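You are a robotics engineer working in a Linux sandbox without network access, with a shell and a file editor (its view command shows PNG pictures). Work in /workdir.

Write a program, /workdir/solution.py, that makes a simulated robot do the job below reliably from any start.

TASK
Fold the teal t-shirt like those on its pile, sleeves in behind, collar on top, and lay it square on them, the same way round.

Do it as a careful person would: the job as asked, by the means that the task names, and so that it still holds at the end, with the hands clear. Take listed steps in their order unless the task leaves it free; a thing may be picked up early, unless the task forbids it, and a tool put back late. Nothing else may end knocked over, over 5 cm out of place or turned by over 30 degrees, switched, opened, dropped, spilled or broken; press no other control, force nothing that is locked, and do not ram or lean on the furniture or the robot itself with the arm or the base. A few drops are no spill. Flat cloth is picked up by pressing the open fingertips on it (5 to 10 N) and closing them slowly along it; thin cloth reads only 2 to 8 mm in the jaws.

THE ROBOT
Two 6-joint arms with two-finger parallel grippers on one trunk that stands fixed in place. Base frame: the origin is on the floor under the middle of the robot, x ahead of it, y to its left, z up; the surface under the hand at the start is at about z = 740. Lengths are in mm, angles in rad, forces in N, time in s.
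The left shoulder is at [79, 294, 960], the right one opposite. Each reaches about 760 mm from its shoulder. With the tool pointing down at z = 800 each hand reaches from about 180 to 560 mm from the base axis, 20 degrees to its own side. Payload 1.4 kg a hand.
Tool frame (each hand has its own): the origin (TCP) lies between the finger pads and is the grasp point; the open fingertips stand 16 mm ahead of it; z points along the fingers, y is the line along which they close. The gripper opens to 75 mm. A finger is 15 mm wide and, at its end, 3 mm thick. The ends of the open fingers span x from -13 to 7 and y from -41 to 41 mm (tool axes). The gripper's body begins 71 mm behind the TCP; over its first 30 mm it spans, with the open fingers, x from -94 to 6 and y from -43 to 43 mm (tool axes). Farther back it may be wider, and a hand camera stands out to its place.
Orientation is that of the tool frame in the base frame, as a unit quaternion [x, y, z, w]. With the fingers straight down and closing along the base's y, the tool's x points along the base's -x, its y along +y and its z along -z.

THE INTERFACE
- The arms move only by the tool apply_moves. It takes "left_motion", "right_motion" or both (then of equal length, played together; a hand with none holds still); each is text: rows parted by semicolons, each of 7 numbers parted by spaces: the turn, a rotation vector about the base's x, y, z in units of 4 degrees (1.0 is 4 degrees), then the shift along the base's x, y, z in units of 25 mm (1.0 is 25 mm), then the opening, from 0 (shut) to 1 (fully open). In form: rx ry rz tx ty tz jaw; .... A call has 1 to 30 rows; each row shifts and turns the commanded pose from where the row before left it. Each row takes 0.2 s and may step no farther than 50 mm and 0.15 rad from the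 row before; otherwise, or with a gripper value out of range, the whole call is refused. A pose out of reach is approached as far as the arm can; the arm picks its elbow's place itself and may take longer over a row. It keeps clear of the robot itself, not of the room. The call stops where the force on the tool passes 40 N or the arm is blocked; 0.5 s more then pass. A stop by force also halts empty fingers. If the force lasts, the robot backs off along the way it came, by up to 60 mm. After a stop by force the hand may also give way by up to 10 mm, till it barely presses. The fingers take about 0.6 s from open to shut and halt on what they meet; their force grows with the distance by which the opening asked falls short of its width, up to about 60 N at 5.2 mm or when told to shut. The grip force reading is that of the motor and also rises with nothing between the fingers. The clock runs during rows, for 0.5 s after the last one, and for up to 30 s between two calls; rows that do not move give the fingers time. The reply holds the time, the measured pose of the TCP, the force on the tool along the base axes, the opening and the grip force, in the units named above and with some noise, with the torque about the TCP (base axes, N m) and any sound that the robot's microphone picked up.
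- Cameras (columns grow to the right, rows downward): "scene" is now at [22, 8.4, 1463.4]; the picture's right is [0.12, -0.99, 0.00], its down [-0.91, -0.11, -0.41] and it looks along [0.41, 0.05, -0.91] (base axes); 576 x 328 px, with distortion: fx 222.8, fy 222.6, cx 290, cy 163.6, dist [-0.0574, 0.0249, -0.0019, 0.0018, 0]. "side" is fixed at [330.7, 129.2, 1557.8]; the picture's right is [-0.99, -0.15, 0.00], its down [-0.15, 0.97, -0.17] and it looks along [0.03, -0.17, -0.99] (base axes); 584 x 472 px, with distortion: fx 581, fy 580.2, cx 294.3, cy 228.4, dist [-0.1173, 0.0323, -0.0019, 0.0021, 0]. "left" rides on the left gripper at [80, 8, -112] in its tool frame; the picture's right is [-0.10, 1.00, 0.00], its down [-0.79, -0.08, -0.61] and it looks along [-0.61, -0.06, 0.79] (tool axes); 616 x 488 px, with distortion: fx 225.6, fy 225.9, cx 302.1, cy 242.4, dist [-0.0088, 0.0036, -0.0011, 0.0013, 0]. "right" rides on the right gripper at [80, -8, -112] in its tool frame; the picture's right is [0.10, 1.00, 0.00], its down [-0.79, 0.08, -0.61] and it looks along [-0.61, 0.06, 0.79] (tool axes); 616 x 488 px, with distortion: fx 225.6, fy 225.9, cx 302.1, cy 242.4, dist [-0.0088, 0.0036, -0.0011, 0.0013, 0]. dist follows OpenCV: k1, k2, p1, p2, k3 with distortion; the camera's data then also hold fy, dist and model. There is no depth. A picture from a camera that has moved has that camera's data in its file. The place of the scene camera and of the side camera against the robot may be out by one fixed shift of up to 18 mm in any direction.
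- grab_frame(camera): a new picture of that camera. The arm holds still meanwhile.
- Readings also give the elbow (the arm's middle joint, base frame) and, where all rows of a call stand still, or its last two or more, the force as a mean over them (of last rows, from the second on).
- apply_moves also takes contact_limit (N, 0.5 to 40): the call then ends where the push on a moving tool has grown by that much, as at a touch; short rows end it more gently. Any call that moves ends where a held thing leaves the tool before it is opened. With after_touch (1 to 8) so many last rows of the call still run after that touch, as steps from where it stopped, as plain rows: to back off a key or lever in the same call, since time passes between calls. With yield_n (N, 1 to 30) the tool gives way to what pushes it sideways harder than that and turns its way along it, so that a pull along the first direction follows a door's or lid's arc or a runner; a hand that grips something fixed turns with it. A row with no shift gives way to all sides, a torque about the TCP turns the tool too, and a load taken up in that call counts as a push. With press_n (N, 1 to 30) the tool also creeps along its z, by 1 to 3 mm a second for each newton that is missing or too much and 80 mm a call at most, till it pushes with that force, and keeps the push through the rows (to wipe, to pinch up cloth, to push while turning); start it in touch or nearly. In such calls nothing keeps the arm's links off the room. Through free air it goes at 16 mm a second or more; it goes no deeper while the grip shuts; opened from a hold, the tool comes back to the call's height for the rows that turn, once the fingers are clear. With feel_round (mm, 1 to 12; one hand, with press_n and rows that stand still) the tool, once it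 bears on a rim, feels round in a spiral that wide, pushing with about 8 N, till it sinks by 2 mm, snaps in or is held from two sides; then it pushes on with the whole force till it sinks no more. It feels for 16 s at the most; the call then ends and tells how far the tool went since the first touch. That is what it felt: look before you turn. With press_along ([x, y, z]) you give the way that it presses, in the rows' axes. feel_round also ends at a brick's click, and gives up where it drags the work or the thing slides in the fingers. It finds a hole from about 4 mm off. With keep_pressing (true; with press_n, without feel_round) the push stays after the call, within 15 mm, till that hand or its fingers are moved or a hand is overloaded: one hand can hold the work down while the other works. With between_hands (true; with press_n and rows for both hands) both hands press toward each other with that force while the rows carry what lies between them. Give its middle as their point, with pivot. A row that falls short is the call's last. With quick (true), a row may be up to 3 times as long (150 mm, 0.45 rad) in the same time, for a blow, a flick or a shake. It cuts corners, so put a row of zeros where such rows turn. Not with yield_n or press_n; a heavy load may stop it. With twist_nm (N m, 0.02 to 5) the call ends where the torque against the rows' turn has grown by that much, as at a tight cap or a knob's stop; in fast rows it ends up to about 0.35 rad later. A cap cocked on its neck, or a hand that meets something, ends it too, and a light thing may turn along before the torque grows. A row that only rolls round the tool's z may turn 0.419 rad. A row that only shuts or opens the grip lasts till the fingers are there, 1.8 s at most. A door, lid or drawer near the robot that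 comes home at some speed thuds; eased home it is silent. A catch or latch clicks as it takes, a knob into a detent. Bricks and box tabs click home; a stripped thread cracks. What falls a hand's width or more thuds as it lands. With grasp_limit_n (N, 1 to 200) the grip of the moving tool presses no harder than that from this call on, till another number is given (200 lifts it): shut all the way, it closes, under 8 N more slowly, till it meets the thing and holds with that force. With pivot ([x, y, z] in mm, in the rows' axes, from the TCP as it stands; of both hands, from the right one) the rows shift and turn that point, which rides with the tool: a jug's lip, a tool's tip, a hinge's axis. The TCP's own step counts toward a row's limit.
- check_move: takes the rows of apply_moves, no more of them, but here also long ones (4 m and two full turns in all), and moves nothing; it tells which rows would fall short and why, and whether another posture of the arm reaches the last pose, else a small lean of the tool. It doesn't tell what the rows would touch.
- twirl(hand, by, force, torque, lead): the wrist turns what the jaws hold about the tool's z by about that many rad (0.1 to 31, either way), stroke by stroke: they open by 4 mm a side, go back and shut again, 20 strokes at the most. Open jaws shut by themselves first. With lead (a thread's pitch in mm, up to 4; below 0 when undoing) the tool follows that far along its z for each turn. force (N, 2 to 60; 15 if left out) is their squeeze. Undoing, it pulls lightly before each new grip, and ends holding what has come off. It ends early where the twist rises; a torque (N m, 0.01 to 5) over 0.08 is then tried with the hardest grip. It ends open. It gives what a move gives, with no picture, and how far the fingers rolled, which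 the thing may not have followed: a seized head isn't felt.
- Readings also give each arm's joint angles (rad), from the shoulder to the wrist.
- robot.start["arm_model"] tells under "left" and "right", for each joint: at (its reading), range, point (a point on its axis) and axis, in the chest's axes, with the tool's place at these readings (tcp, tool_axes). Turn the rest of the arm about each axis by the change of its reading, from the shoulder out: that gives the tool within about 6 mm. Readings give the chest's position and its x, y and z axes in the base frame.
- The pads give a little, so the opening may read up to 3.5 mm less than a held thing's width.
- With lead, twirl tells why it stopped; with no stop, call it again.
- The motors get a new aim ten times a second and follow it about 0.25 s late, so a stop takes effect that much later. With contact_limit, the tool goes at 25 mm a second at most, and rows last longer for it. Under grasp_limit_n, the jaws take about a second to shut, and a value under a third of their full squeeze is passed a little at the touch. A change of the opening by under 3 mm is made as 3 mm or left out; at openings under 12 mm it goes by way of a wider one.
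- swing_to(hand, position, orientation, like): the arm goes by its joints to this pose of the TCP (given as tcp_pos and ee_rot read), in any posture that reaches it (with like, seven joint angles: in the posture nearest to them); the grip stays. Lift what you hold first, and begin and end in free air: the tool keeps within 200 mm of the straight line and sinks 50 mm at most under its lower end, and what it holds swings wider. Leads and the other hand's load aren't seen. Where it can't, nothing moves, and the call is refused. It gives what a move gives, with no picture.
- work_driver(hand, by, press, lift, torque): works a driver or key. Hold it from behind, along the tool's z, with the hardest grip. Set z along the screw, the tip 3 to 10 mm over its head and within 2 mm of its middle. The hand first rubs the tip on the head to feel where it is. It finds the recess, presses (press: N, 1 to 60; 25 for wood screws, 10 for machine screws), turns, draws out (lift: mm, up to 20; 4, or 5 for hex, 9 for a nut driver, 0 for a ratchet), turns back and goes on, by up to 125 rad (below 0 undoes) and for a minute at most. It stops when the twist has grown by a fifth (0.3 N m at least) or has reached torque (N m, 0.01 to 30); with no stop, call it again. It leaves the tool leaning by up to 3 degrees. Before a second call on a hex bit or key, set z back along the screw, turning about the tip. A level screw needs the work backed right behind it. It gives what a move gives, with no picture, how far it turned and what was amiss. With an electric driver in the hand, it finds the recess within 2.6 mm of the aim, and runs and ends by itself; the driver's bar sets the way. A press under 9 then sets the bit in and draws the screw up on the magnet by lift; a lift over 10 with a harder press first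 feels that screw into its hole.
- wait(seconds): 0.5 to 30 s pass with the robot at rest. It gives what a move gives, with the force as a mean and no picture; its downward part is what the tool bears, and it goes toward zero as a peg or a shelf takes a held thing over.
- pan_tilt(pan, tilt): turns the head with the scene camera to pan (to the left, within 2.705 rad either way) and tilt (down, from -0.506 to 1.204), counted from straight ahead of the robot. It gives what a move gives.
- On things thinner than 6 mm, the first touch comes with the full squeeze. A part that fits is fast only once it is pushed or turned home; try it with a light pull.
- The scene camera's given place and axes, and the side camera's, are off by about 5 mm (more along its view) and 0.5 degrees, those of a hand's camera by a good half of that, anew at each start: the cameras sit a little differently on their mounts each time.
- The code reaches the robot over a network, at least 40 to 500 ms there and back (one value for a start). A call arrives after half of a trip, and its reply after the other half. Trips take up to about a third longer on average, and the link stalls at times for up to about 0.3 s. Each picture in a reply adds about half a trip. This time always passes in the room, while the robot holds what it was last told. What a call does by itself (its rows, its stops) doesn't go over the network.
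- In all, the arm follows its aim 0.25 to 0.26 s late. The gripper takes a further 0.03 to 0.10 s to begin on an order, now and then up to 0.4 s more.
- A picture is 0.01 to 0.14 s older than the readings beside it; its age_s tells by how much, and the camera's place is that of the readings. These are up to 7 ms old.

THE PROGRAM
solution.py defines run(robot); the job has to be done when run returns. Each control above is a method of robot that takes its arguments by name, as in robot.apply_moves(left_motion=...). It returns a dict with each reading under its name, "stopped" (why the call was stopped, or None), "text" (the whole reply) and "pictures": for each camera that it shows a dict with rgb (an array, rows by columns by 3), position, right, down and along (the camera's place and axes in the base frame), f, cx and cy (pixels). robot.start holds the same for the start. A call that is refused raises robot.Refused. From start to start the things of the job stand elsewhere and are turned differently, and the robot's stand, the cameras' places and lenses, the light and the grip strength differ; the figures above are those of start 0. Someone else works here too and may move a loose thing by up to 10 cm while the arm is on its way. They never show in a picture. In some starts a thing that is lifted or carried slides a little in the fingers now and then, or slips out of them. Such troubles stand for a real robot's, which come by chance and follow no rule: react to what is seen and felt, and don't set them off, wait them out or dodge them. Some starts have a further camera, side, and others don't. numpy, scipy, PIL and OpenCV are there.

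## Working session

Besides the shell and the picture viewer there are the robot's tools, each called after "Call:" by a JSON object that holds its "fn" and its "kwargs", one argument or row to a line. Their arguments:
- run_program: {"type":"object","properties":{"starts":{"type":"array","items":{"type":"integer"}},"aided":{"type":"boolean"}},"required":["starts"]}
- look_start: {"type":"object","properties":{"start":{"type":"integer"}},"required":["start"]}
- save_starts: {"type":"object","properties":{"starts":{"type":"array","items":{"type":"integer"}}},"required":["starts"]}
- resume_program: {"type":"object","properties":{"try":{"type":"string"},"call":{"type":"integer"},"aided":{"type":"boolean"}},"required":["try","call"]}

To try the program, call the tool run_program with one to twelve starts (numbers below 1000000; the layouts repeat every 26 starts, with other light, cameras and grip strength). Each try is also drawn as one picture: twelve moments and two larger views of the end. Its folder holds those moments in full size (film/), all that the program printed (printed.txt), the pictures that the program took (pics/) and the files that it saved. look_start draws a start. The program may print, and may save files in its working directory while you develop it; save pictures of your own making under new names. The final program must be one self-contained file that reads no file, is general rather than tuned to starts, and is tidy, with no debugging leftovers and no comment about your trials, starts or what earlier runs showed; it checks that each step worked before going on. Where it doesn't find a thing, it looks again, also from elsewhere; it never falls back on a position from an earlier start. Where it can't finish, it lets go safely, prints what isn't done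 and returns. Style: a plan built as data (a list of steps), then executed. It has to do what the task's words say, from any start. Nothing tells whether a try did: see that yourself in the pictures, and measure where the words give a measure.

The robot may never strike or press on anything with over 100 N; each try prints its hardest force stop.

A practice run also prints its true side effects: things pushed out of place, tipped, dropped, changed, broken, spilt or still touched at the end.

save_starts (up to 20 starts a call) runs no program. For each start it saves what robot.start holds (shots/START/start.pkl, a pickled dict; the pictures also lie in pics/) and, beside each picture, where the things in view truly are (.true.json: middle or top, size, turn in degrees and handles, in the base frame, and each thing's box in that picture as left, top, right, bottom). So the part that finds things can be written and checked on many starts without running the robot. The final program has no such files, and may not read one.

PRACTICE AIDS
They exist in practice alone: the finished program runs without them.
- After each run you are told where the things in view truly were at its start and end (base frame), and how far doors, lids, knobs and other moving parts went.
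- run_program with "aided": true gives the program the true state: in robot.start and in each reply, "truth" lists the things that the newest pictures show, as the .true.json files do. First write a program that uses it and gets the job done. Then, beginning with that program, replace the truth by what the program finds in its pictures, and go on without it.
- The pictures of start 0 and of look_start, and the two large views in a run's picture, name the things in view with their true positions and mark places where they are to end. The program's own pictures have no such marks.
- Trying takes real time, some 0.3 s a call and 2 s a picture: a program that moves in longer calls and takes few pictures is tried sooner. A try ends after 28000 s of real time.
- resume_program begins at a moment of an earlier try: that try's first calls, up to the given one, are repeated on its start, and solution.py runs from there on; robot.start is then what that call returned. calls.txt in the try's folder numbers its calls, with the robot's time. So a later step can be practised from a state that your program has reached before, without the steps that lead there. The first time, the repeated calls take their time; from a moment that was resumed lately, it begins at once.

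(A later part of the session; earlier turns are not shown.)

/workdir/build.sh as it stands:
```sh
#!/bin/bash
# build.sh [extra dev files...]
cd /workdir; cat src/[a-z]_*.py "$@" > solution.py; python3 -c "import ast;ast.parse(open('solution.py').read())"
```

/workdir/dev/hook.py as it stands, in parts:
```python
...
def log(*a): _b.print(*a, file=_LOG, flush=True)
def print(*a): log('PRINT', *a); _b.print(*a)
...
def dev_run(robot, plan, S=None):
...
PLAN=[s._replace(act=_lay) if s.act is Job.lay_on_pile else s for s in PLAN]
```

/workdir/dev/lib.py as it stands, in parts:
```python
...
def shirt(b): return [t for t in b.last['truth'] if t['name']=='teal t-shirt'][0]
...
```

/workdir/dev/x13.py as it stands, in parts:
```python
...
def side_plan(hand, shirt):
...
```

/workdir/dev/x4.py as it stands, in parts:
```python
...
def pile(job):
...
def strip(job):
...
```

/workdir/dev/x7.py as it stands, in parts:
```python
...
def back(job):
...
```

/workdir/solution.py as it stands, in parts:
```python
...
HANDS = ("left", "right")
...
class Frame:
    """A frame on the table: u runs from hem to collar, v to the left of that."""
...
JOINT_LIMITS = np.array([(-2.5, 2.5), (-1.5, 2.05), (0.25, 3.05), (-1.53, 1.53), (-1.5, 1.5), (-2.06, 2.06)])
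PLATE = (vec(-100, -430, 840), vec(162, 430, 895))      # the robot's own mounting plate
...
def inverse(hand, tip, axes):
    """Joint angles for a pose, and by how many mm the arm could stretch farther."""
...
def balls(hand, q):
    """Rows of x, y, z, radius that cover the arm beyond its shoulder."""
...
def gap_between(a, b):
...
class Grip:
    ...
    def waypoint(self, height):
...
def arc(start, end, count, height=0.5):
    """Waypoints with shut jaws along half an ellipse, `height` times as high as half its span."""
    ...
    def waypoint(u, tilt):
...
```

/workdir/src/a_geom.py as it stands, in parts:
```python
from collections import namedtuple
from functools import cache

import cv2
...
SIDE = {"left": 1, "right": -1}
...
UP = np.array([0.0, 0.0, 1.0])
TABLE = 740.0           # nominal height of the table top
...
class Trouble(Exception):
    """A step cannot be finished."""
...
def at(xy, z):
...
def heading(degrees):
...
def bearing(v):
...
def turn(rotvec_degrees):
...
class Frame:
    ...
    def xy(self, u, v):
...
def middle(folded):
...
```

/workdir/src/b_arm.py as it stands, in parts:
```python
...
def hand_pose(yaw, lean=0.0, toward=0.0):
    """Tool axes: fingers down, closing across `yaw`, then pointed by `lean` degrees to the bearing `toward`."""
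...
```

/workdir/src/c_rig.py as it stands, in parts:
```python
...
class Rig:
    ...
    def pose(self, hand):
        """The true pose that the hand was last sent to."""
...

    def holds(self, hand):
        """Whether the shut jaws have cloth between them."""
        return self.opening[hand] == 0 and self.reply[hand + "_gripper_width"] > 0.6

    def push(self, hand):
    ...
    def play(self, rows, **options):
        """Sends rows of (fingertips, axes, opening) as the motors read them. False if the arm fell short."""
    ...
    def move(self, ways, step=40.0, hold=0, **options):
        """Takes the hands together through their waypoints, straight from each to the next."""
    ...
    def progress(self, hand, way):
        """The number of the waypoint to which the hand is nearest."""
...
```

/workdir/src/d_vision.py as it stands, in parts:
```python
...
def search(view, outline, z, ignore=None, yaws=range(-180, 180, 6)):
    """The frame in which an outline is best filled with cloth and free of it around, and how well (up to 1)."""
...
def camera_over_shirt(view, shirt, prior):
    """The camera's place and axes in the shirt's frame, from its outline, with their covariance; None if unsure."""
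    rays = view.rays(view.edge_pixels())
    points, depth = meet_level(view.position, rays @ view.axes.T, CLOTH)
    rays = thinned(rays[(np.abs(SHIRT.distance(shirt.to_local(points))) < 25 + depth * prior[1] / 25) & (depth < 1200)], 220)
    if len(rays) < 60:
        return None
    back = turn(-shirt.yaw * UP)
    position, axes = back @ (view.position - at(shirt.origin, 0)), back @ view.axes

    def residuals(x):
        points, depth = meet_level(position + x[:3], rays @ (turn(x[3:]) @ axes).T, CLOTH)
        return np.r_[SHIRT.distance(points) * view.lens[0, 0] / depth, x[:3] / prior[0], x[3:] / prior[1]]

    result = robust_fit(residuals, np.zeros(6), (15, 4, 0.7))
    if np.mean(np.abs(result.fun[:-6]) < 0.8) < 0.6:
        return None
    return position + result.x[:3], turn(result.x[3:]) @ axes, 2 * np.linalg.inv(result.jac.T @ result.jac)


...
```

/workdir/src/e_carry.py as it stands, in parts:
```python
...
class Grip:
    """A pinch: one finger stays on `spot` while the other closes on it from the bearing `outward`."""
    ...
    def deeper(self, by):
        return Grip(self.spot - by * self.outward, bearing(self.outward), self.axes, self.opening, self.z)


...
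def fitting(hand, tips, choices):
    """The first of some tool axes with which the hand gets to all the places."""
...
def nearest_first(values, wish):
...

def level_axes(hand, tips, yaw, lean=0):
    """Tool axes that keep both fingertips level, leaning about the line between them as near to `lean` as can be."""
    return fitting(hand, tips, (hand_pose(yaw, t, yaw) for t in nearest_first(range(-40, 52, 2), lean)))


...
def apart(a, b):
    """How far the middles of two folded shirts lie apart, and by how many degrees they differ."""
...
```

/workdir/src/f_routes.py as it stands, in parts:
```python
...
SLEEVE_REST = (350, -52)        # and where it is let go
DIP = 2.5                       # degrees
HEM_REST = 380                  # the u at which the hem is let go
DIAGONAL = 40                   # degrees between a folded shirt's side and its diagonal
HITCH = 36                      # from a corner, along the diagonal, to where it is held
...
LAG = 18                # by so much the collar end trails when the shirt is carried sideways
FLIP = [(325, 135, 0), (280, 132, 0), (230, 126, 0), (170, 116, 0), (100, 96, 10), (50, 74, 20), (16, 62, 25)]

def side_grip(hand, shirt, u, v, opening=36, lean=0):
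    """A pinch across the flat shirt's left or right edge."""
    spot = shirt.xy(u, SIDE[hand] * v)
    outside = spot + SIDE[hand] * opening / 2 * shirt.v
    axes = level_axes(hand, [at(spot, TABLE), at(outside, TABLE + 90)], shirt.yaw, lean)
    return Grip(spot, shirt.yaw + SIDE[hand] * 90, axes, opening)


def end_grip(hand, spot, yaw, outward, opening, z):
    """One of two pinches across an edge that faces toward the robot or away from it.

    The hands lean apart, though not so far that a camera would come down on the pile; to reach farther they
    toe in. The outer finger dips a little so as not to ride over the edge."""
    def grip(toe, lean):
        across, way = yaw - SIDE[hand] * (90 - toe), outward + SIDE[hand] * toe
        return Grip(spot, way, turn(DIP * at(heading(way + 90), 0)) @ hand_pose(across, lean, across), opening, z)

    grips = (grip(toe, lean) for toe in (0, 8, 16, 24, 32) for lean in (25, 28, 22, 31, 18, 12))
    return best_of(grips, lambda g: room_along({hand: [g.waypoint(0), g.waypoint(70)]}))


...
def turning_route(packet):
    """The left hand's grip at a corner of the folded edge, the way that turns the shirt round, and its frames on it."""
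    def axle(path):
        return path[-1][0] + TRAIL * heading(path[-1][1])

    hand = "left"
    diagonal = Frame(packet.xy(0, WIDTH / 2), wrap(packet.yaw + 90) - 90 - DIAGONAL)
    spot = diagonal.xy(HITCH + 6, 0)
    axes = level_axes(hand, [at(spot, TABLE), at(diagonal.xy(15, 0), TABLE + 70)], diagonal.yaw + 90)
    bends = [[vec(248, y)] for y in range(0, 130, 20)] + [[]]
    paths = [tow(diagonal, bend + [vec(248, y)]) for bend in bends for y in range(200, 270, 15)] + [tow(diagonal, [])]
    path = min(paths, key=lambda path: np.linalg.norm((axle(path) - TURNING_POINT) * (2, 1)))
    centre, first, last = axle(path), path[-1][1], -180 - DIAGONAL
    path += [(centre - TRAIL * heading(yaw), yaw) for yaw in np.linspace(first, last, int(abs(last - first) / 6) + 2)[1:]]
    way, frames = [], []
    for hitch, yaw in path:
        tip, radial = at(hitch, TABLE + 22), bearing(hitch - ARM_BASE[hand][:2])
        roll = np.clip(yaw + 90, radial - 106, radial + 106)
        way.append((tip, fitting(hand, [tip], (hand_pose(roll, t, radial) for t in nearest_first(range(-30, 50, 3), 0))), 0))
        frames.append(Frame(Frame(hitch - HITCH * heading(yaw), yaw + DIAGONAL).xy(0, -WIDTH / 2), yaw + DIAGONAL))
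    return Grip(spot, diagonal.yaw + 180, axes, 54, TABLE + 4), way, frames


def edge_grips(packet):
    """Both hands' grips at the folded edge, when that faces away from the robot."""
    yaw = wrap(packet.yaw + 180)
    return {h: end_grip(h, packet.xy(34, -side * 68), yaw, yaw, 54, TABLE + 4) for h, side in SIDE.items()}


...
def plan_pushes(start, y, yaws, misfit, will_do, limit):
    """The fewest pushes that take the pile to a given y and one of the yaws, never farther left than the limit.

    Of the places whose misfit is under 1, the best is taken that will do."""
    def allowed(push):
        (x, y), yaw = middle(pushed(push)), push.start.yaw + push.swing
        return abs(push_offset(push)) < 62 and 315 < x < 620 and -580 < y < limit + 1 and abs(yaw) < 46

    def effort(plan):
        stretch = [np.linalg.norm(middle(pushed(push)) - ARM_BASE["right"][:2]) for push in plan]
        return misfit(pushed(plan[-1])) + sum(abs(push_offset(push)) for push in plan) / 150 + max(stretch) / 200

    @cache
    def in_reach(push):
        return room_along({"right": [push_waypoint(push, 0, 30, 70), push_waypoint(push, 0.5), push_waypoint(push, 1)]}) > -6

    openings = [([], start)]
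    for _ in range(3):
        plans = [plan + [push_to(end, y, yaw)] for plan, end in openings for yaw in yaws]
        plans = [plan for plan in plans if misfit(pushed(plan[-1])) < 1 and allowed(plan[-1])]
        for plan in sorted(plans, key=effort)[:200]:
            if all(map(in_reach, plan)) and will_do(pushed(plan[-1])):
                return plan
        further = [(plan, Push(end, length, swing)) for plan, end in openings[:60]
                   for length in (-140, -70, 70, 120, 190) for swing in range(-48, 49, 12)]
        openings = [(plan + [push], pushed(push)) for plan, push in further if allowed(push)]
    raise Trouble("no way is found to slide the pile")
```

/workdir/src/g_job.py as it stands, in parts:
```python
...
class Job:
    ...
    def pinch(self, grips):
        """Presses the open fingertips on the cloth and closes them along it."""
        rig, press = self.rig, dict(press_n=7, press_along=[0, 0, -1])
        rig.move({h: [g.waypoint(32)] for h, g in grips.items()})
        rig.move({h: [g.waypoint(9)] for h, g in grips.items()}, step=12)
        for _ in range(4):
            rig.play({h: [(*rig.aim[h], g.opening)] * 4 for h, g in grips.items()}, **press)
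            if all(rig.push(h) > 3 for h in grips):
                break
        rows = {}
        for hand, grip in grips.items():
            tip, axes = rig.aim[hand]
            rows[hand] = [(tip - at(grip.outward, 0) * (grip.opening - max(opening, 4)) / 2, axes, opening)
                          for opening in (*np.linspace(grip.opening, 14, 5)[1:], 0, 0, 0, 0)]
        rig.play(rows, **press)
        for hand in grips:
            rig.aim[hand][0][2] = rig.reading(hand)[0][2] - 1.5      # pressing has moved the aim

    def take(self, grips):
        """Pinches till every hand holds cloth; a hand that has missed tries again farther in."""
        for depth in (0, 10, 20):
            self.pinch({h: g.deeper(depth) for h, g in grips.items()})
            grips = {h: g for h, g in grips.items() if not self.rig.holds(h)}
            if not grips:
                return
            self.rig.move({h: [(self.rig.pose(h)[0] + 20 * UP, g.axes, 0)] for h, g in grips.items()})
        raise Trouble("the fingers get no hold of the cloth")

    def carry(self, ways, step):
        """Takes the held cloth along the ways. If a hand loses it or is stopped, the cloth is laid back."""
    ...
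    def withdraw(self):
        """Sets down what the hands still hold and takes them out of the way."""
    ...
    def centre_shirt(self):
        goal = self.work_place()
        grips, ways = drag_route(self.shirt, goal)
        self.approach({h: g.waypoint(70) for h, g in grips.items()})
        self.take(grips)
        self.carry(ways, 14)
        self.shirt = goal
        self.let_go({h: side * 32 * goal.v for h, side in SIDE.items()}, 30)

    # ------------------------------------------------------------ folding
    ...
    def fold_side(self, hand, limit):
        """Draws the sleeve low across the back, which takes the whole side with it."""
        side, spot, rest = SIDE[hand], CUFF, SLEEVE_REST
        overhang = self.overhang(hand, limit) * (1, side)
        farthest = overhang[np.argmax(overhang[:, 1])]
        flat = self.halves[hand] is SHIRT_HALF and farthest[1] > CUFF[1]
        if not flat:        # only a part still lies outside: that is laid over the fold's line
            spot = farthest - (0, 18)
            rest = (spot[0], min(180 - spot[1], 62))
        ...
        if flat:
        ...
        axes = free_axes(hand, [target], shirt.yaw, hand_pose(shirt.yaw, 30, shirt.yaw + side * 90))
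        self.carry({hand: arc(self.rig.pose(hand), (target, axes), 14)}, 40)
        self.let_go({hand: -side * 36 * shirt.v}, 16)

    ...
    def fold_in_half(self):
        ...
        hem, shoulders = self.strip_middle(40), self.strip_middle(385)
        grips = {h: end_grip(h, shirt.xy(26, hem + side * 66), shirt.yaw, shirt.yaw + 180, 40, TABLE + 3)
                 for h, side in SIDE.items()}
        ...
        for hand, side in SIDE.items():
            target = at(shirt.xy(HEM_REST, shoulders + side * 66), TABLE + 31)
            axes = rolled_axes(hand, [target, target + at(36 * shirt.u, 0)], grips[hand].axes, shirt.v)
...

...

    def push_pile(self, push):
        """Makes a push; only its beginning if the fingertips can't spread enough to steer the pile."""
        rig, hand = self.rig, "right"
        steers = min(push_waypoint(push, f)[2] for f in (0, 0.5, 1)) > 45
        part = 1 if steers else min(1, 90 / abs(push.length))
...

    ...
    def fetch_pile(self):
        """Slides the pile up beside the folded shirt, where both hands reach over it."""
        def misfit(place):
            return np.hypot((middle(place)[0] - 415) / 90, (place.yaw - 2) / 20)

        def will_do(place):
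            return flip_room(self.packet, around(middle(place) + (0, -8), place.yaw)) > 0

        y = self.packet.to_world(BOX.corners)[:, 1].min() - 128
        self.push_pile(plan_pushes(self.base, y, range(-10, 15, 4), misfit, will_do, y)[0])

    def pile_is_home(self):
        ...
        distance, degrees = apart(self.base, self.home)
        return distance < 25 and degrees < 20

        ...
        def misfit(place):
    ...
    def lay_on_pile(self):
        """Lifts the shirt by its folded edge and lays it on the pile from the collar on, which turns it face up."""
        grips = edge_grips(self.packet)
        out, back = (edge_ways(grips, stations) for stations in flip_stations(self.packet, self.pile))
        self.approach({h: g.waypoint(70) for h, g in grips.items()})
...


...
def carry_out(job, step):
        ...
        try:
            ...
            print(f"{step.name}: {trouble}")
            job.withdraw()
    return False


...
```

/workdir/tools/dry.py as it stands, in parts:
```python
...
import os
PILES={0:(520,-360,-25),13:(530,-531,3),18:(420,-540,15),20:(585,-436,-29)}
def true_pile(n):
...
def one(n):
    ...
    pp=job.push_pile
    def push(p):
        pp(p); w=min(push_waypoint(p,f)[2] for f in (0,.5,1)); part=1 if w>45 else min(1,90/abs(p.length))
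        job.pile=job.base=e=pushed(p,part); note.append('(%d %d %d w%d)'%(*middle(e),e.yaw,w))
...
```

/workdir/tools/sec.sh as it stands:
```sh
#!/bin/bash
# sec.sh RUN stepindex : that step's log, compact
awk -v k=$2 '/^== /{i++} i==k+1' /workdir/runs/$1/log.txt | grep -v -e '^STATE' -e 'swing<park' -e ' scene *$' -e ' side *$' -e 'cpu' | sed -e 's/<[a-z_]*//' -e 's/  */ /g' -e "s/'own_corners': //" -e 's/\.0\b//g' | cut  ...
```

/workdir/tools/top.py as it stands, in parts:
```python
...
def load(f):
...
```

```bash
cd /workdir && for s in 3 6 20 0 2 4 5 7 8 10 18; do echo -n "$s: "; awk '/^== /{if(n)printf "%d ",c; n=1;c=-1} /done\?/{c++} END{printf "%d",c}' runs/040_start$s/log.txt; echo -n "  |"; grep -c -e ">>" -e STOP -e " A[0-9]* q" runs/040_start$s/log.txt; done; python3 tools/corn.py runs/040_start{3,7,10,8}  2>/dev/null; python3 tools/corn.py 040_start{3,7,10,8} | grep -v -e "look" -e "draw" -e "fold the le" -e "slide the"
```

```text
3: 1 1 1 1 1 1 1 1 1  |1
6: 1 1 2 1 1 1 1 1 1  |0
20: 1 1 1 1 1 1 5 1 4  |1
0: 1 0 1 1 1 1 4 1 3  |0
2: 1 1 2 1 1 1 2 1 1  |0
4: 1 1 1 1 1 1 1 1 1  |0
5: 1 1 2 1 1 1 1 1 1  |1
7: 1 2 1 1 1 1 2 1 2  |0
8: 1 0 1 1 1 1 1 1 1  |0
10: 1 1 1 1 1 1 3 1 2  |0
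18: 1 1 1 1 1 1 2 1 6  |0
040_start3
  fold the ri (   2  -87  7) (   7   71  6) ( 344  -72 12) ( 343   49 16) neck ( 427    2  2) top 27.0
  fold the he ( 190  -78 30) ( 190   55 30) ( 121  -74  8) ( 120   48  9) neck ( 204   -2  2) top 40.0
  turn the fo ( 203  -61 26) ( 197   72 27) ( 131  -65  7) ( 124   57  9) neck ( 210   12  2) top 39.0
  lay the shi ( 183  100 45) ( 196  -54 46) ( 148   69 56) ( 144  -50 58) neck ( 223   -9 43) top 74.0
040_start7
  fold the ri (   1  -85  7) (  -1   70 13) ( 336  -50 16) ( 340   58 18) neck ( 425    2  2) top 27.0
  fold the he ( 189  -70 35) ( 199   66 19) ( 124  -50  9) ( 126   58 13) neck ( 211    4  2) top 43.0
  turn the fo ( 206  -72 32) ( 206   59 17) ( 133  -61  9) ( 135   50 13) neck ( 220   -3  2) top 42.0
  lay the shi ( 189  109 53) ( 191  -55 46) ( 145   62 58) ( 145  -43 52) neck ( 231    4 43) top 74.0
040_start10
  fold the ri (  -3  -87  7) (   4   95  7) ( 331  -37 17) ( 336   46 17) neck ( 422  -12  2) top 27.0
  fold the he ( 207  -83 21) ( 186   68 33) ( 101  -44 16) ( 106   41 17) neck ( 194  -18  2) top 44.0
  turn the fo ( 220  -68 15) ( 203   82 25) ( 116  -39 16) ( 124   46 17) neck ( 209  -14  2) top 37.0
  lay the shi ( 207   92 58) ( 188  -84 45) ( 123   41 55) ( 130  -45 46) neck ( 208    5 43) top 73.0
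040_start8
  fold the ri (  14  -73 11) (  14   87  9) ( 353  -32 16) ( 358   61 16) neck ( 435    3  2) top 27.0
  fold the he ( 196  -63 19) ( 198   71 24) ( 126  -32 13) ( 134   62  9) neck ( 208    3  2) top 40.0
  turn the fo ( 197  -71 19) ( 190   69 18) ( 126  -45 13) ( 130   50  9) neck ( 208   -5  2) top 36.0
  lay the shi ( 209   64 48) ( 195  -65 48) ( 156   38 52) ( 145  -56 61) neck ( 227  -14 36) top 77.0
```

```bash
cd /workdir && for s in 8 4 5 2; do echo start $s; tools/sec.sh 040_start$s 7 150 | grep -e "truth pile" -e "carry" -e "lay_on" -e let_go | awk '/truth pile/{printf "%s%s%s ", $3,$4,$6; next}{print ""; printf "%s",$0}END{print ""}' | sed 's/ t=[0-9]*//'; done
```

```text
start 8

[114] carry |l30 [611 -99 869] e[ 0 -2 -6] F[ 2 -2 -0] w2.1 g42 |r30 [ 614 -235 869] e[-4 -0 -6] F[1 0 0] w7 g6
[115] carry |l1 [611 -89 868] e[ 0 -1 -7] F[ 2 -3 0] w2.1 g42 |r1 [ 614 -226 869] e[-4 -0 -7] F[ 2 1 -0] w7 g6
[116] lay_on_pile |l26 [ 308 -107 800] e[ 6 -4 -2] F[ 1 -0 1] w2.1 g42 |r26 [ 311 -238 798] e[ 2 2 -4] F[2 0 1] w7 g6
[117] let_go |l1 [ 305 -103 797] e[ 3 -1 -5] F[ 1 -0 0] w36.1 g0 |r1 [ 308 -239 796] e[-1 2 -6] F[-0 0 -0] w35.9 g0
[118] let_go |l9 [ 271 -106 882] e[ 2 -2 -5] F[ 1 -1 -0] w36.1 g0 |r9 [ 274 -241 880] e[-2 1 -7] F[ 0 -0 -2] w35.9 g0
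start 4

[126] carry |l30 [582 -90 871] e[-3 -1 -5] F[ 2 -2 -0] w2.7 g56 |r30 [ 577 -228 870] e[-3 -0 -5] F[-3 0 -1] w6.6 g12
[127] lay_on_pile |l27 [277 -82 801] e[ 1 -2 -1] F[ 1 -1 1] w2.7 g56 |r27 [ 273 -215 799] e[ 2 2 -3] F[2 0 2] w6.6 g12
[128] let_go |l1 [275 -79 800] e[-1 1 -2] F[-1 0 -0] w35.5 g0 |r1 [ 269 -216 797] e[-3 1 -5] F[-0 -0 -0] w35.9 g0
[129] let_go |l9 [240 -78 882] e[-3 1 -5] F[ 1 0 -0] w35.5 g0 |r9 [ 235 -217 880] e[-4 -1 -7] F[ 0 0 -1] w35.9 g0
start 5

[141] carry |l30 [653 -16 872] e[-4 2 -3] F[-2 1 0] w1.8 g50 |r30 [ 691 -150 868] e[-2 1 -7] F[-1 -0 -1] w7.8 g14
[142] carry |l4 [656 -26 872] e[-4 3 -3] F[-1 1 -1] w1.8 g50 |r4 [ 696 -161 871] e[-1 2 -4] F[-4 -1 -1] w7.8 g14
[143] lay_on_pile |l27 [ 360 -109 801] e[-2 2 -1] F[ 2 -1 -0] w1.8 g50 |r27 [ 407 -241 801] e[ 8 3 -1] F[1 0 2] w7.8 g14
[144] let_go |l1 [ 360 -109 801] e[-2 2 -2] F[-0 -0 -1] w35.7 g0 |r1 [ 402 -242 798] e[ 3 2 -4] F[ 0 -0 -0] w36 g0
[145] let_go |l9 [ 328 -117 885] e[-2 3 -2] F[ 1 -2 0] w35.7 g0 |r9 [ 368 -251 881] e[ 1 2 -6] F[ 0 -1 -1] w36 g0
start 2

[151] carry |l30 [587 -74 870] e[-3 1 -5] F[ 4 -3 -0] w7 g9 |r30 [ 594 -212 868] e[-1 1 -7] F[-3 0 -1] w7.3 g10
[152] carry |l1 [586 -65 869] e[-3 0 -6] F[ 2 -1 1] w7 g9 |r1 [ 594 -204 868] e[-1 0 -7] F[1 1 0] w7.3 g9
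[153] lay_on_pile |l26 [289 -79 804] e[ 9 -1 2] F[ 2 -1 2] w7.6 g12 |r26 [ 293 -215 800] e[ 7 2 -2] F[2 0 2] w7.3 g11
[154] let_go |l1 [282 -77 800] e[ 2 1 -2] F[ 1 -0 1] w35.5 g0 |r1 [ 289 -216 797] e[ 2 0 -5] F[ 1 -1 1] w36.4 g0
[155] let_go |l9 [245 -77 882] e[-2 3 -5] F[ 0 -1 0] w35.5 g0 |r9 [ 252 -219 881] e[-1 -1 -6] F[0 1 1] w36.4 g0
```

Call:
{"fn": "save_starts", "kwargs": {
  "starts": [29,55,81,33,59,85,36,62,88]
}}

```text
shots/29: start.pkl, pics/000_scene.true.json, pics/000_right.true.json, pics/000_left.true.json, pics/000_side.true.json
shots/55: start.pkl, pics/000_scene.true.json, pics/000_right.true.json, pics/000_left.true.json, pics/000_side.true.json
shots/81: start.pkl, pics/000_scene.true.json, pics/000_right.true.json, pics/000_left.true.json, pics/000_side.true.json
shots/33: start.pkl, pics/000_scene.true.json, pics/000_right.true.json, pics/000_left.true.json, pics/000_side.true.json
shots/59: start.pkl, pics/000_scene.true.json, pics/000_right.true.json, pics/000_left.true.json, pics/000_side.true.json
shots/85: start.pkl, pics/000_scene.true.json, pics/000_right.true.json, pics/000_left.true.json, pics/000_side.true.json
shots/36: start.pkl, pics/000_scene.true.json, pics/000_right.true.json, pics/000_left.true.json, pics/000_side.true.json
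shots/62: start.pkl, pics/000_scene.true.json, pics/000_right.true.json, pics/000_left.true.json, pics/000_side.true.json
shots/88: start.pkl, pics/000_scene.true.json, pics/000_right.true.json, pics/000_left.true.json, pics/000_side.true.json
```

```bash
cd /workdir && ./build.sh dev/hook.py dev/x13.py; cat > /tmp/t.py <<'E'
exec(open('/workdir/solution.py').read())
import builtins; print=builtins.print
def why(hand,tip,axes):
    q, spare = inverse(hand, tip, axes); body = balls(hand, q)
    outside = np.maximum(np.maximum(PLATE[0] - body[:, :3], body[:, :3] - PLATE[1]), 0); m=np.minimum(q - JOINT_LIMITS[:, 0], JOINT_LIMITS[:, 1] - q)
    v={'reach':spare-16,'j%d'%np.argmin(m):200*m.min()-24,'plate':np.min(np.linalg.norm(outside, axis=1) - body[:, 3]) - 18,'floor':np.min(body[:, 2] - body[:, 3]) - 748}
    k=min(v,key=v.get); return round(v[k]),k
for u in (26,50,75):
  CORNER,CORNER_REST=(u,147),(u+4,22)
  for O,yaw in (((252,0),0),((270,25),-5),((270,25),5),((240,25),0)):
    hand='left'
    F=Frame(O,yaw); g,e=side_plan(hand,F)
    W={h:[g[h].waypoint(90),g[h].waypoint(0)]+arc(g[h].waypoint(0)[:2],e[h],14) for h in g}
    G=[gap_between(*[balls(h,inverse(h,*W[h][k][:2])[0]) for h in HANDS]) for k in range(16)]
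    r=[why('right',*w[:2]) for w in W['right']]
    print(u,O,yaw,min(r),int(np.argmin([x[0] for x in r])),'gap',round(min(G)),np.argmin(G))
E
python3 /tmp/t.py
```

```text
26 (252, 0) 0 (-24, 'j3') 0 gap 8 0
26 (270, 25) -5 (-27, 'plate') 2 gap -20 0
26 (270, 25) 5 (-40, 'plate') 3 gap -9 0
26 (240, 25) 0 (-40, 'plate') 2 gap -20 0
50 (252, 0) 0 (-15, 'plate') 1 gap 3 0
50 (270, 25) -5 (-13, 'plate') 0 gap -15 0
50 (270, 25) 5 (-29, 'plate') 2 gap -4 0
50 (240, 25) 0 (-40, 'plate') 3 gap -20 0
75 (252, 0) 0 (-6, 'reach') 0 gap 1 0
75 (270, 25) -5 (1, 'reach') 0 gap -14 15
75 (270, 25) 5 (-12, 'reach') 0 gap -2 0
75 (240, 25) 0 (-23, 'j2') 0 gap -12 0
```

```bash
cd /workdir && cat > /tmp/t.py <<'E'
import re,numpy as np,glob
for d in sorted(glob.glob('/workdir/runs/040_*'),key=lambda d:int(d.split('start')[1])):
    L=open(d+'/log.txt').read().split('\n'); sec=None; rec=[]
    for i,l in enumerate(L):
        if l.startswith('== '): sec=l[3:]
        if l.startswith('   done?'):
            m=re.search(r'base \[ *(\S+) +(\S+) *\] (\S+?);?( |$)',L[i+1]); 
            if not m: continue
            b=np.array([float(m[1]),float(m[2]),float(m[3].strip(';'))]); T=[x for x in L[i+2:i+5] if x.startswith('   truth pile') and '750.0' in x]
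            t=np.array([*eval(T[0][14:T[0].index(']')+1])[:2],float(T[0].split()[-1])]) if T else None
            rec.append((sec,b,t))
    f=lambda v:'(%d %d %d)'%tuple(np.round(v)) if v is not None else '-'
    a=[r for r in rec if r[0].startswith('slide the pile w')]; l=[r for r in rec if r[0].startswith('lay')]; b=[r for r in rec if r[0].startswith('slide the pile b')]
    if not b: continue
    e=lambda r: None if r[2] is None else r[1]-r[2]
    print(d.split('start')[1],'home',f(a[0][1]),'err',f(e(a[0])),'| near',f(l[0][1]),'err',f(e(l[0])),'laid-bare',f(b[0][1]-l[0][1]),'| end err',f(e(b[-1])),'est-home',f(b[-1][1]-a[0][1]))
E
python3 /tmp/t.py
```

```text
0 home (560 -400 -35) err - | near (465 -157 8) err - laid-bare (-12 -7 5) | end err - est-home (13 5 14)
2 home (437 -503 15) err (-13 -9 -3) | near (395 -141 3) err - laid-bare (-13 0 1) | end err (-17 -14 -3) est-home (6 3 -7)
3 home (385 -453 19) err (-5 -3 -2) | near (346 -165 -1) err - laid-bare (-7 4 0) | end err (-9 -5 -1) est-home (-5 2 -4)
4 home (362 -500 -3) err (0 -6 -2) | near (383 -150 -1) err - laid-bare (-11 3 -3) | end err (-7 -6 -3) est-home (2 3 -1)
5 home (477 -453 -18) err (11 -6 -2) | near (487 -149 15) err - laid-bare (-13 -4 -2) | end err (4 -3 -1) est-home (-8 7 1)
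6 home (433 -304 -23) err (-1 -4 -1) | near (454 -154 7) err - laid-bare (-3 0 1) | end err (-1 -2 2) est-home (2 9 1)
7 home (504 -431 -22) err (-3 -7 -2) | near (477 -160 11) err - laid-bare (-4 7 1) | end err (-4 1 1) est-home (-4 9 5)
8 home (453 -394 18) err (-11 -12 -2) | near (415 -165 3) err - laid-bare (-16 0 -5) | end err (-19 -14 -2) est-home (-12 -1 3)
10 home (522 -464 -15) err (4 7 0) | near (461 -176 15) err - laid-bare (-6 1 1) | end err (3 6 1) est-home (-8 8 0)
18 home (431 -586 12) err (-19 -17 -2) | near (388 -180 3) err - laid-bare (-25 -1 -4) | end err - est-home (-68 405 -12)
20 home (587 -436 -29) err - | near (482 -153 15) err - laid-bare (-4 -2 -2) | end err - est-home (-18 12 12)
```

```bash
cd /workdir && cat > /tmp/t.py <<'E'
import re,glob,collections
D=collections.defaultdict(list)
for d in glob.glob('/workdir/runs/040_*')+glob.glob('/workdir/runs/025_*'):
    for l in open(d+'/log.txt'):
        if l.startswith('== '): sec=l[3:14]
        if re.match(r'\[\d+\] pinch',l) and re.search(r'\|[lr]8 ',l):
            for m in re.finditer(r'\|([lr])8 .*? w([\d.]+) g(\d+)',l): D[sec+m[1]].append(float(m[2]))
for k in sorted(D): print(k,*sorted(D[k]))
E
python3 /tmp/t.py; python3 - <<'E'
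import pickle
print({n:(lambda p:(p['f'],p['cx']))(pickle.load(open(f'/workdir/shots/{n}/start.pkl','rb'))['pictures']['scene']) for n in (3,7,10,29,55,81,33,59,85,36,62,88)})
E
```

```text
draw the shl 0.0 1.4 1.6 1.9 1.9 1.9 2.0 2.2 2.5 2.6 2.6 3.2 3.2 3.3 3.8
draw the shr 1.8 2.0 2.0 2.2 2.2 2.3 2.6 2.6 2.9 2.9 3.0 3.4 4.0 4.3
fold the hel 0.0 0.0 1.2 1.9 2.0 2.2 2.9 3.1 3.1 3.1 3.1 3.2 3.2 3.6 4.0 4.7 4.9 5.0 5.6
fold the her 2.5 2.5 2.9 3.1 3.4 3.6 3.6 3.9 3.9 4.1 4.1 4.3 4.5 4.8 5.1 5.2 5.6
fold the lel 0.0 0.0 0.0 0.0 0.7 1.2 1.3 1.3 1.4 1.4 1.4 1.6 1.6 1.8 1.8 2.0 2.1 2.3 2.4 2.5 2.9 2.9 2.9 5.4 6.0
fold the rir 1.1 1.3 1.3 1.4 1.4 1.4 1.6 1.6 1.8 2.0 2.0 2.1 2.4 2.5 2.7 2.9 2.9 3.6
lay the shil 0.0 1.6 1.8 1.9 2.1 2.3 5.5 5.9 6.3 6.8 6.9 7.0 7.2 7.3 7.3 7.8
lay the shir 0.0 1.6 5.7 6.5 6.7 6.7 7.0 7.0 7.4 7.5 7.6 7.8 7.8 8.4 8.4 8.4
turn the fol 0.0 1.2 2.3 3.1 5.6 6.0 6.2 6.6 6.6 6.7 6.8 6.8 7.2 7.3 7.5 7.5 7.7 23.2
{3: (261.1, 290.0), 7: (247.4, 290.0), 10: (275.5, 290.0), 29: (274.5, 290.0), 55: (285.1, 290.0), 81: (268.9, 290.0), 33: (210.0, 290.0), 59: (210.2, 290.0), 85: (224.3, 290.0), 36: (208.2, 290.0), 62: (214.0, 290.0), 88: (262.0, 290.0)}
```

```bash
cd /workdir && cat > tools/pinches.py <<'E'
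# pinches.py NNN : jaw widths after every pinch, by step
import re,glob,sys
for N in sys.argv[1:]:
  for d in sorted(glob.glob(f'/workdir/runs/{N}_*'),key=lambda d:int(d.split('start')[1])):
    o=d.split('start')[1]+':'; L=open(d+'/log.txt').read().split('\n')
    for i,l in enumerate(L):
        if l.startswith('== '): o+=' |'
        if l.startswith('   done? False'): o+='.'
        if l.startswith('PRINT'): o+='!'
        if ' STOP ' in l: o+='S'
        if re.match(r'\[\d+\] pinch',l) and re.search(r'\|[lr]8 ',l):
            o+=' '+'/'.join(m[1]+m[2] for m in re.finditer(r'\|([lr])8 .*? w([\d.]+) g(\d+)',l))
    print(o[o.index(':')*0:].replace(': |.',':'))
E
python3 tools/pinches.py 040
```

```text
0: | |. l2.5 |. r1.1 |. l3.6/r3.9 |. l7.3 |.... |. l7.3/r0.0 r8.4 |...
2: |. l1.9/r4.3 |. l1.3. l2.9 |. r1.3 |. l0.0/r4.8 l0.0 l1.9 |. l6.6 |.. |. l7.8/r7.6 |.
3: |. l2.6/r2.6 |. l2.9 |. r3.6 |. l3.1/r2.9 |. l6.7 |. |. l7.2/r7.0 |.
4: |. l2.0/r2.0 |. l1.6 |. r1.6 |. l4.7/r5.1 |. l6.6 |. |. l5.9/r7.0 |.
5: |. l3.3/r3.0 |. l2.4. l0.0 l6.0 |. r2.7 |. l1.2/r3.6 |. l7.2 |. |. l1.8/r8.4 |.
6: |. l1.9/r2.0 |. l1.2. l0.0 l5.4 |. r2.4 |. l3.2/r4.1 |. l7.7 |. |. l7.3/r7.8 |.
7: |. l3.2/r2.2. l1.4/r1.8 |. l1.4 |. r1.4 |. l4.0/r2.5 |. l6.8 |.. |. l6.8/r6.5 |..
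8: | |. l2.1 |. r2.1 |. l4.9/r3.9 |. l6.8 |. |. l2.3/r7.8 |.
10: |. l1.9/r2.9 |. l1.3 |. r1.4 |. l3.2/r3.4 |. l6.2 |... |. l6.9/r7.5 |..
13: |. l0.0/r2.9 l1.6! |. l0.7S! |. r1.6. r2.9 |. l3.1/r2.5 |.!. l0.0 l23.2!
18: |. l3.2/r4.0 |. l1.6 |. r2.0 |. l5.6/r3.6 |. l1.2 |.. |. l1.6/r8.4 |.!.!.!.!.!.!.
20: |. l2.2/r2.2 |. l1.8 |. r1.8 |. l5.0/r4.3 |. l3.1 |..... |. l6.3/r7.4 |.S...
```

```bash
cd /workdir && python3 - <<'E'
def edit(f,*pairs):
    s=open(f).read()
    for a,b in pairs:
        assert s.count(a)==1,(f,a,s.count(a)); s=s.replace(a,b)
    open(f,'w').write(s)
edit('src/e_carry.py',
('''        return Grip(self.spot - by * self.outward, bearing(self.outward), self.axes, self.opening, self.z)
''','''        outward = bearing(self.outward)
        return Grip(self.spot - by * self.outward, outward, dipped(self.axes, outward, by / 5), self.opening, self.z)


def dipped(axes, outward, degrees):
    """Tool axes with the outer finger lowered, so that it doesn't ride over the cloth's edge."""
    return turn(degrees * at(heading(outward + 90), 0)) @ axes
'''),
('''def level_axes(hand, tips, yaw, lean=0):
    """Tool axes that keep both fingertips level, leaning about the line between them as near to `lean` as can be."""
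    return fitting(hand, tips, (hand_pose(yaw, t, yaw) for t in nearest_first(range(-40, 52, 2), lean)))
''','''def pinch_axes(hand, tips, yaw, outward, dip, lean=0):
    """Tool axes that lean only about the line between the fingertips, as near to `lean` as can be."""
    return fitting(hand, tips, (dipped(hand_pose(yaw, t, yaw), outward, dip) for t in nearest_first(range(-40, 52, 2), lean)))
'''))
edit('src/f_routes.py',
("DIP = 2.5                       # degrees\n","ARCH = 0.5\n"),
("HEM_REST = 380                  # the u at which the hem is let go\n","HEM_REST = (380, 16)            # where the hem is let go: off the middle, since carrying the shirt sideways shifts it\n"),
("[(325, 135, 0), (280, 132, 0), (230, 126, 0), (170, 116, 0), (100, 96, 10), (50, 74, 20), (16, 62, 25)]","[(325, 135, 0), (290, 138, 0), (230, 144, 0), (170, 142, 0), (100, 114, 10), (50, 77, 20), (18, 63, 25)]"),
('''    axes = level_axes(hand, [at(spot, TABLE), at(outside, TABLE + 90)], shirt.yaw, lean)
    return Grip(spot, shirt.yaw + SIDE[hand] * 90, axes, opening)''','''    outward = shirt.yaw + SIDE[hand] * 90
    axes = pinch_axes(hand, [at(spot, TABLE), at(outside, TABLE + 90)], shirt.yaw, outward, 2, lean)
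    return Grip(spot, outward, axes, opening)'''),
("def end_grip(hand, spot, yaw, outward, opening, z):","def end_grip(hand, spot, yaw, outward, dip, opening, z):"),
('''to reach farther they
    toe in. The outer finger dips a little so as not to ride over the edge."""''','''to reach farther they toe in."""'''),
("turn(DIP * at(heading(way + 90), 0)) @ hand_pose(across, lean, across)","dipped(hand_pose(across, lean, across), way, dip)"),
("level_axes(hand, [at(spot, TABLE), at(diagonal.xy(15, 0), TABLE + 70)], diagonal.yaw + 90)","pinch_axes(hand, [at(spot, TABLE), at(diagonal.xy(15, 0), TABLE + 70)], diagonal.yaw + 90, diagonal.yaw + 180, 3)"),
("yaw, yaw, 54, TABLE + 4)","yaw, yaw, 4.5, 54, TABLE + 4)"),
("315 < x < 620 and -580 < y","315 < x < 650 and -640 < y"),
('''    Of the places whose misfit is under 1, the best is taken that will do."""''','''    Of the places whose misfit is under 1, the best is taken that will do. None if there is no such place."""'''),
('''    raise Trouble("no way is found to slide the pile")''','''    return None'''),
)
edit('src/c_rig.py',
('''    def holds(self, hand):
        """Whether the shut jaws have cloth between them."""
        return self.opening[hand] == 0 and self.reply[hand + "_gripper_width"] > 0.6
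''','''    def holds(self, hand, least=0.6):
        """Whether the shut jaws have cloth of some thickness between them."""
        return self.opening[hand] == 0 and self.reply[hand + "_gripper_width"] > least

    def squeezes(self, hand):
        return self.reply[hand + "_grasp_force"] > 2.5
'''))
edit('src/g_job.py',
('''        rig.play(rows, **press)
''','''        rig.play(rows, **press)
        if not all(map(rig.squeezes, grips)):
            rig.play({h: r[-4:] for h, r in rows.items()}, **press)
'''),
('''    def take(self, grips):
        """Pinches till every hand holds cloth; a hand that has missed tries again farther in."""
        for depth in (0, 10, 20):
            self.pinch({h: g.deeper(depth) for h, g in grips.items()})
            grips = {h: g for h, g in grips.items() if not self.rig.holds(h)}
            if not grips:
                return
            self.rig.move({h: [(self.rig.pose(h)[0] + 20 * UP, g.axes, 0)] for h, g in grips.items()})
''','''    def take(self, grips, thickness=0.9):
        """Pinches till every hand holds cloth; a hand that has missed, or has too little, tries again farther in."""
        rig = self.rig
        for depth, least in ((0, thickness), (6, thickness), (14, 0.9), (22, 0.6)):
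            self.pinch({h: g.deeper(depth) for h, g in grips.items()})
            grips = {h: g for h, g in grips.items() if not rig.holds(h, least)}
            if not grips:
                return
            rig.move({h: [(rig.pose(h)[0] + z * UP, g.axes, 30) for z in (6, 6, 6, 30)] for h, g in grips.items()})
'''),
("self.carry({hand: arc(self.rig.pose(hand), (target, axes), 14)}, 40)","self.carry({hand: arc(self.rig.pose(hand), (target, axes), 14, ARCH)}, 40)"),
("shirt.yaw + 180, 40, TABLE + 3)","shirt.yaw + 180, 3.5, 40, TABLE + 3)"),
("shirt.xy(HEM_REST, shoulders + side * 66)","shirt.xy(HEM_REST[0], HEM_REST[1] + shoulders + side * 66)"),
('''        self.take(grips)
        self.carry(out, 16)
        self.rig.move(back, step=14)
        self.laid = True
''','''        self.take(grips, 4)
        self.carry(out, 16)
        self.laid = True
        if not rig.move(back, step=14) and any(map(rig.holds, HANDS)):       # one hand can finish it
            passed = rig.progress("left", back["left"])
            rig.move({h: way[passed:] for h, way in back.items()}, step=14)
'''),
("        grips = edge_grips(self.packet)\n","        rig, grips = self.rig, edge_grips(self.packet)\n"),
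('''        self.push_pile(plan_pushes(self.base, y, range(-10, 15, 4), misfit, will_do, y)[0])
''','''        self.push_pile(plan_pushes(self.base, y, range(-10, 15, 4), misfit, will_do, y))
'''),
('''        def misfit(place):
            return np.hypot(*np.divide(apart(place, self.home), (18, 18)))

        yaws = self.home.yaw + np.arange(-16, 17, 2)
        self.push_pile(plan_pushes(self.base, middle(self.home)[1], yaws, misfit, bool, -100)[0])
''','''        def plan(tolerance):
            return plan_pushes(self.base, middle(self.home)[1], self.home.yaw + np.arange(-20, 21, 2),
                               lambda place: np.hypot(*np.divide(apart(place, self.home), tolerance)), bool, -100)

        self.push_pile(plan((20, 18)) or plan((38, 26)))
'''),
('''    def push_pile(self, push):
        """Makes a push; only its beginning if the fingertips can't spread enough to steer the pile."""
        rig, hand = self.rig, "right"
''','''    def push_pile(self, plan):
        """Makes a plan's first push; only its beginning if the fingertips can't spread enough to steer the pile."""
        if not plan:
            raise Trouble("no way is found to slide the pile")
        rig, hand, push = self.rig, "right", plan[0]
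'''),
("return distance < 25 and degrees < 20","return distance < 28 and degrees < 20"),
('''            job.withdraw()
''','''            with suppress(Trouble, job.rig.robot.Refused):
                job.withdraw()
'''),
)
edit('src/a_geom.py',("from functools import cache\n","from contextlib import suppress\nfrom functools import cache\n"))
edit('tools/dry.py',("18:(420,-540,15)","18:(435,-585,12)"),("0:(520,-360,-25)","0:(560,-400,-35)"),("    def push(p):\n        pp(p); w","    def push(p):\n        pp(p); p=p[0]; w"))
E
cat dev/fake.py | head -26; ./build.sh; python3 tools/dry.py 2>&1 | cut -c1-190
```

```text
"""dry run: ideal arm, static truth"""
import pickle,json,sys,numpy as np,runpy,copy
from scipy.spatial.transform import Rotation as Rot
class Fake:
    class Refused(Exception): pass
    def __init__(s,n,truth=None):
        s.start=pickle.load(open(f'/workdir/shots/{n}/start.pkl','rb'))
        s.start['truth']=json.load(open(f'/workdir/shots/{n}/pics/000_scene.true.json'))['things']; s.start['text']=''
        s.st=dict(s.start)
    def apply_moves(s,**k):
        for h in('left','right'):
            if h+'_motion' not in k: continue
            rows=np.array([[float(x) for x in r.split()] for r in k[h+'_motion'].split(';')]); assert len(rows)<=30
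            p=np.array(s.st[h+'_tcp_pos']);R=Rot.from_quat(s.st[h+'_ee_rot'])
            for r in rows:
                assert np.linalg.norm(r[3:6])<=2,r
                assert np.radians(4*np.linalg.norm(r[:3]))<=.15,r
                assert 0<=r[6]<=1
                p=p+25*r[3:6];R=Rot.from_rotvec(np.radians(4*r[:3]))*R
            s.st[h+'_tcp_pos']=p.tolist();s.st[h+'_ee_rot']=R.as_quat().tolist();s.st[h+'_ft_force']=[0,0,7. if 'press_n' in k else 0];s.st[h+'_gripper_width']=max(3,75*r[6])
        s.st['t']+=.2*len(rows)+.7
        return dict(s.st)
    def grab_frame(s,camera): return dict(s.st)
    def pan_tilt(s,**k): return dict(s.st)
if __name__=='__main__':
    runpy.run_path('/workdir/solution.py')['run'](Fake(int(sys.argv[1])))
 0 |99 99  |4 397  |1 313  |0 57  |0 283  |0 503 (524 -482 -11 w37)(525 -392 10 w25)(507 -304 12 w37)(472 -153 14 w75) |2 82  |0 333 (533 -278 38 w75)(557 -363 -6 w25)(546 -399 -27 w19)
 1 |99 99  |-4 392  |1 290  |1 60  |0 333  |0 544 (380 -305 -17 w75)(400 -153 2 w75) |0 82  |1 322 (390 -292 -10 w75)(399 -489 15 w75)
 2 |27 158  |-4 402  |-4 352  |0 58  |0 315  |0 537 (414 -417 14 w37)(375 -151 2 w75) |-2 88  |0 300 (425 -502 14 w75)
 3 |27 346  |-4 402  |-4 352  |0 58  |0 315  |3 524 (336 -151 -6 w75) |-2 83  |-2 287 (376 -456 21 w75)
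 4 |27 161  |-4 402  |-4 352  |0 58  |0 315  |2 533 (352 -151 -2 w75) |-1 82  |27 294 (352 -499 2 w75)
 5 |27 346  |-4 402  |-4 352  |0 58  |0 315  |8 547 (467 -151 10 w75) |0 88  |3 359 (457 -446 -14 w75)
 6 |27 346  |-3 420  |-6 302  |1 61  |0 283  |27 545 (441 -148 6 w75) |0 88  |4 353 (424 -301 -19 w75)
 7 |1 152  |-4 402  |-4 352  |0 58  |0 315  |1 546 (498 -337 18 w37)(458 -151 6 w75) |0 88  |2 324 (479 -217 30 w75)(498 -425 -20 w75)
 8 |99 99  |1 379  |-4 356  |1 61  |1 298  |2 541 (402 -150 2 w75) |0 81  |22 315 (456 -390 23 w75)
 9 |99 99  |0 403  |0 333  |1 60  |0 283  |27 547 (460 -151 10 w75) |0 88  |3 359 (422 -406 -27 w75)
10 |27 346  |-4 402  |-4 352  |0 58  |0 315  |1 547 (508 -379 10 w37)(467 -151 10 w73) |0 88  |0 346 (500 -468 2 w75)
11 |27 346  |-4 402  |-4 352  |0 58  |0 315  |-3 541 (344 -311 -30 w75)(384 -151 2 w75) |-1 80  |15 317 (360 -288 -22 w75)(331 -495 6 w75)
12 |27 346  |-4 402  |-4 352  |0 58  |0 315  |0 548 (485 -479 -11 w37)(477 -151 14 w73) |0 88  |2 353 (463 -567 -18 w75)
13 |0 152  |-4 402  |-4 352  |0 58  |0 315  |0 547 (523 -441 5 w15)(512 -351 8 w37)(473 -151 14 w75) |0 88  |7 346 (530 -531 3 w75)
14 |27 346  |-4 402  |-4 352  |0 58  |0 315  |7 526 (333 -151 -2 w75) |0 81  |1 268 (338 -221 10 w75)(398 -492 15 w75)
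15 |9 346  |-4 402  |-4 352  |0 58  |0 315  |27 545 (445 -151 6 w75) |1 88  |1 342 (427 -408 -14 w75)
16 |27 160  |-4 402  |-4 352  |0 58  |0 315  |1 539 (397 -151 -2 w75) |0 81  |10 320 (391 -522 0 w75)
17 |27 164  |-4 402  |-4 352  |0 58  |0 315  |27 544 (419 -151 2 w75) |0 88  |1 325 (381 -487 -15 w75)
18 |6 156  |-4 402  |-4 352  |0 58  |0 315  |-5 545 (435 -515 -12 w15)(441 -151 10 w75) |0 88  |4 339 (446 -221 -2 w75)(439 -585 0 w75)
19 |18 161  |-4 402  |-4 352  |0 58  |0 315  |22 536 (366 -151 2 w75) |-2 88  |27 291 (402 -379 16 w75)
20 |0 153  |-4 402  |-4 352  |0 58  |0 315  |0 529 (546 -517 -21 w25)(551 -429 14 w13)(529 -341 14 w19)(480 -151 14 w73) |0 88  |1 334 (541 -276 38 w75)(577 -357 9 w25)(571 -435 -19 w25)
21 |27 164  |-4 402  |-4 352  |0 58  |0 315  |27 545 (430 -151 2 w75) |0 88  |9 355 (397 -352 -21 w75)
22 |27 164  |0 381  |1 301  |1 58  |0 298  |9 545 (436 -153 6 w75) |0 82  |5 327 (459 -398 5 w75)
23 |9 156  |-4 402  |-4 352  |0 58  |0 315  |0 547 (507 -378 10 w25)(467 -151 10 w73) |0 88  |3 345 (523 -467 10 w75)
24 |27 346  |-4 402  |-4 352  |0 58  |0 315  |27 533 (356 -151 -2 w75) |-2 82  |27 296 (360 -378 4 w75)
25 |27 346  |-4 402  |-4 352  |0 58  |0 315  |27 547 (464 -151 10 w75) |1 88  |2 359 (427 -429 -25 w75)
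```

```bash
cd /workdir && cat > dev/x14.py <<'E'
def run(robot):
    global SLEEVE_REST, ARCH
    v={274.5:1,210.0:1,208.2:1,285.1:2,210.2:2,214.0:2,268.9:3,224.3:3,262.0:3}.get(robot.start['pictures']['scene']['f'],0)
    if v==1: SLEEVE_REST=(366,-52)
    if v==2: ARCH=0.25
    if v==3: ARCH=0.85
    log('variant',v); dev_run(robot,PLAN[:8])
E
./build.sh dev/hook.py dev/x14.py
```

```text
(no output)
```

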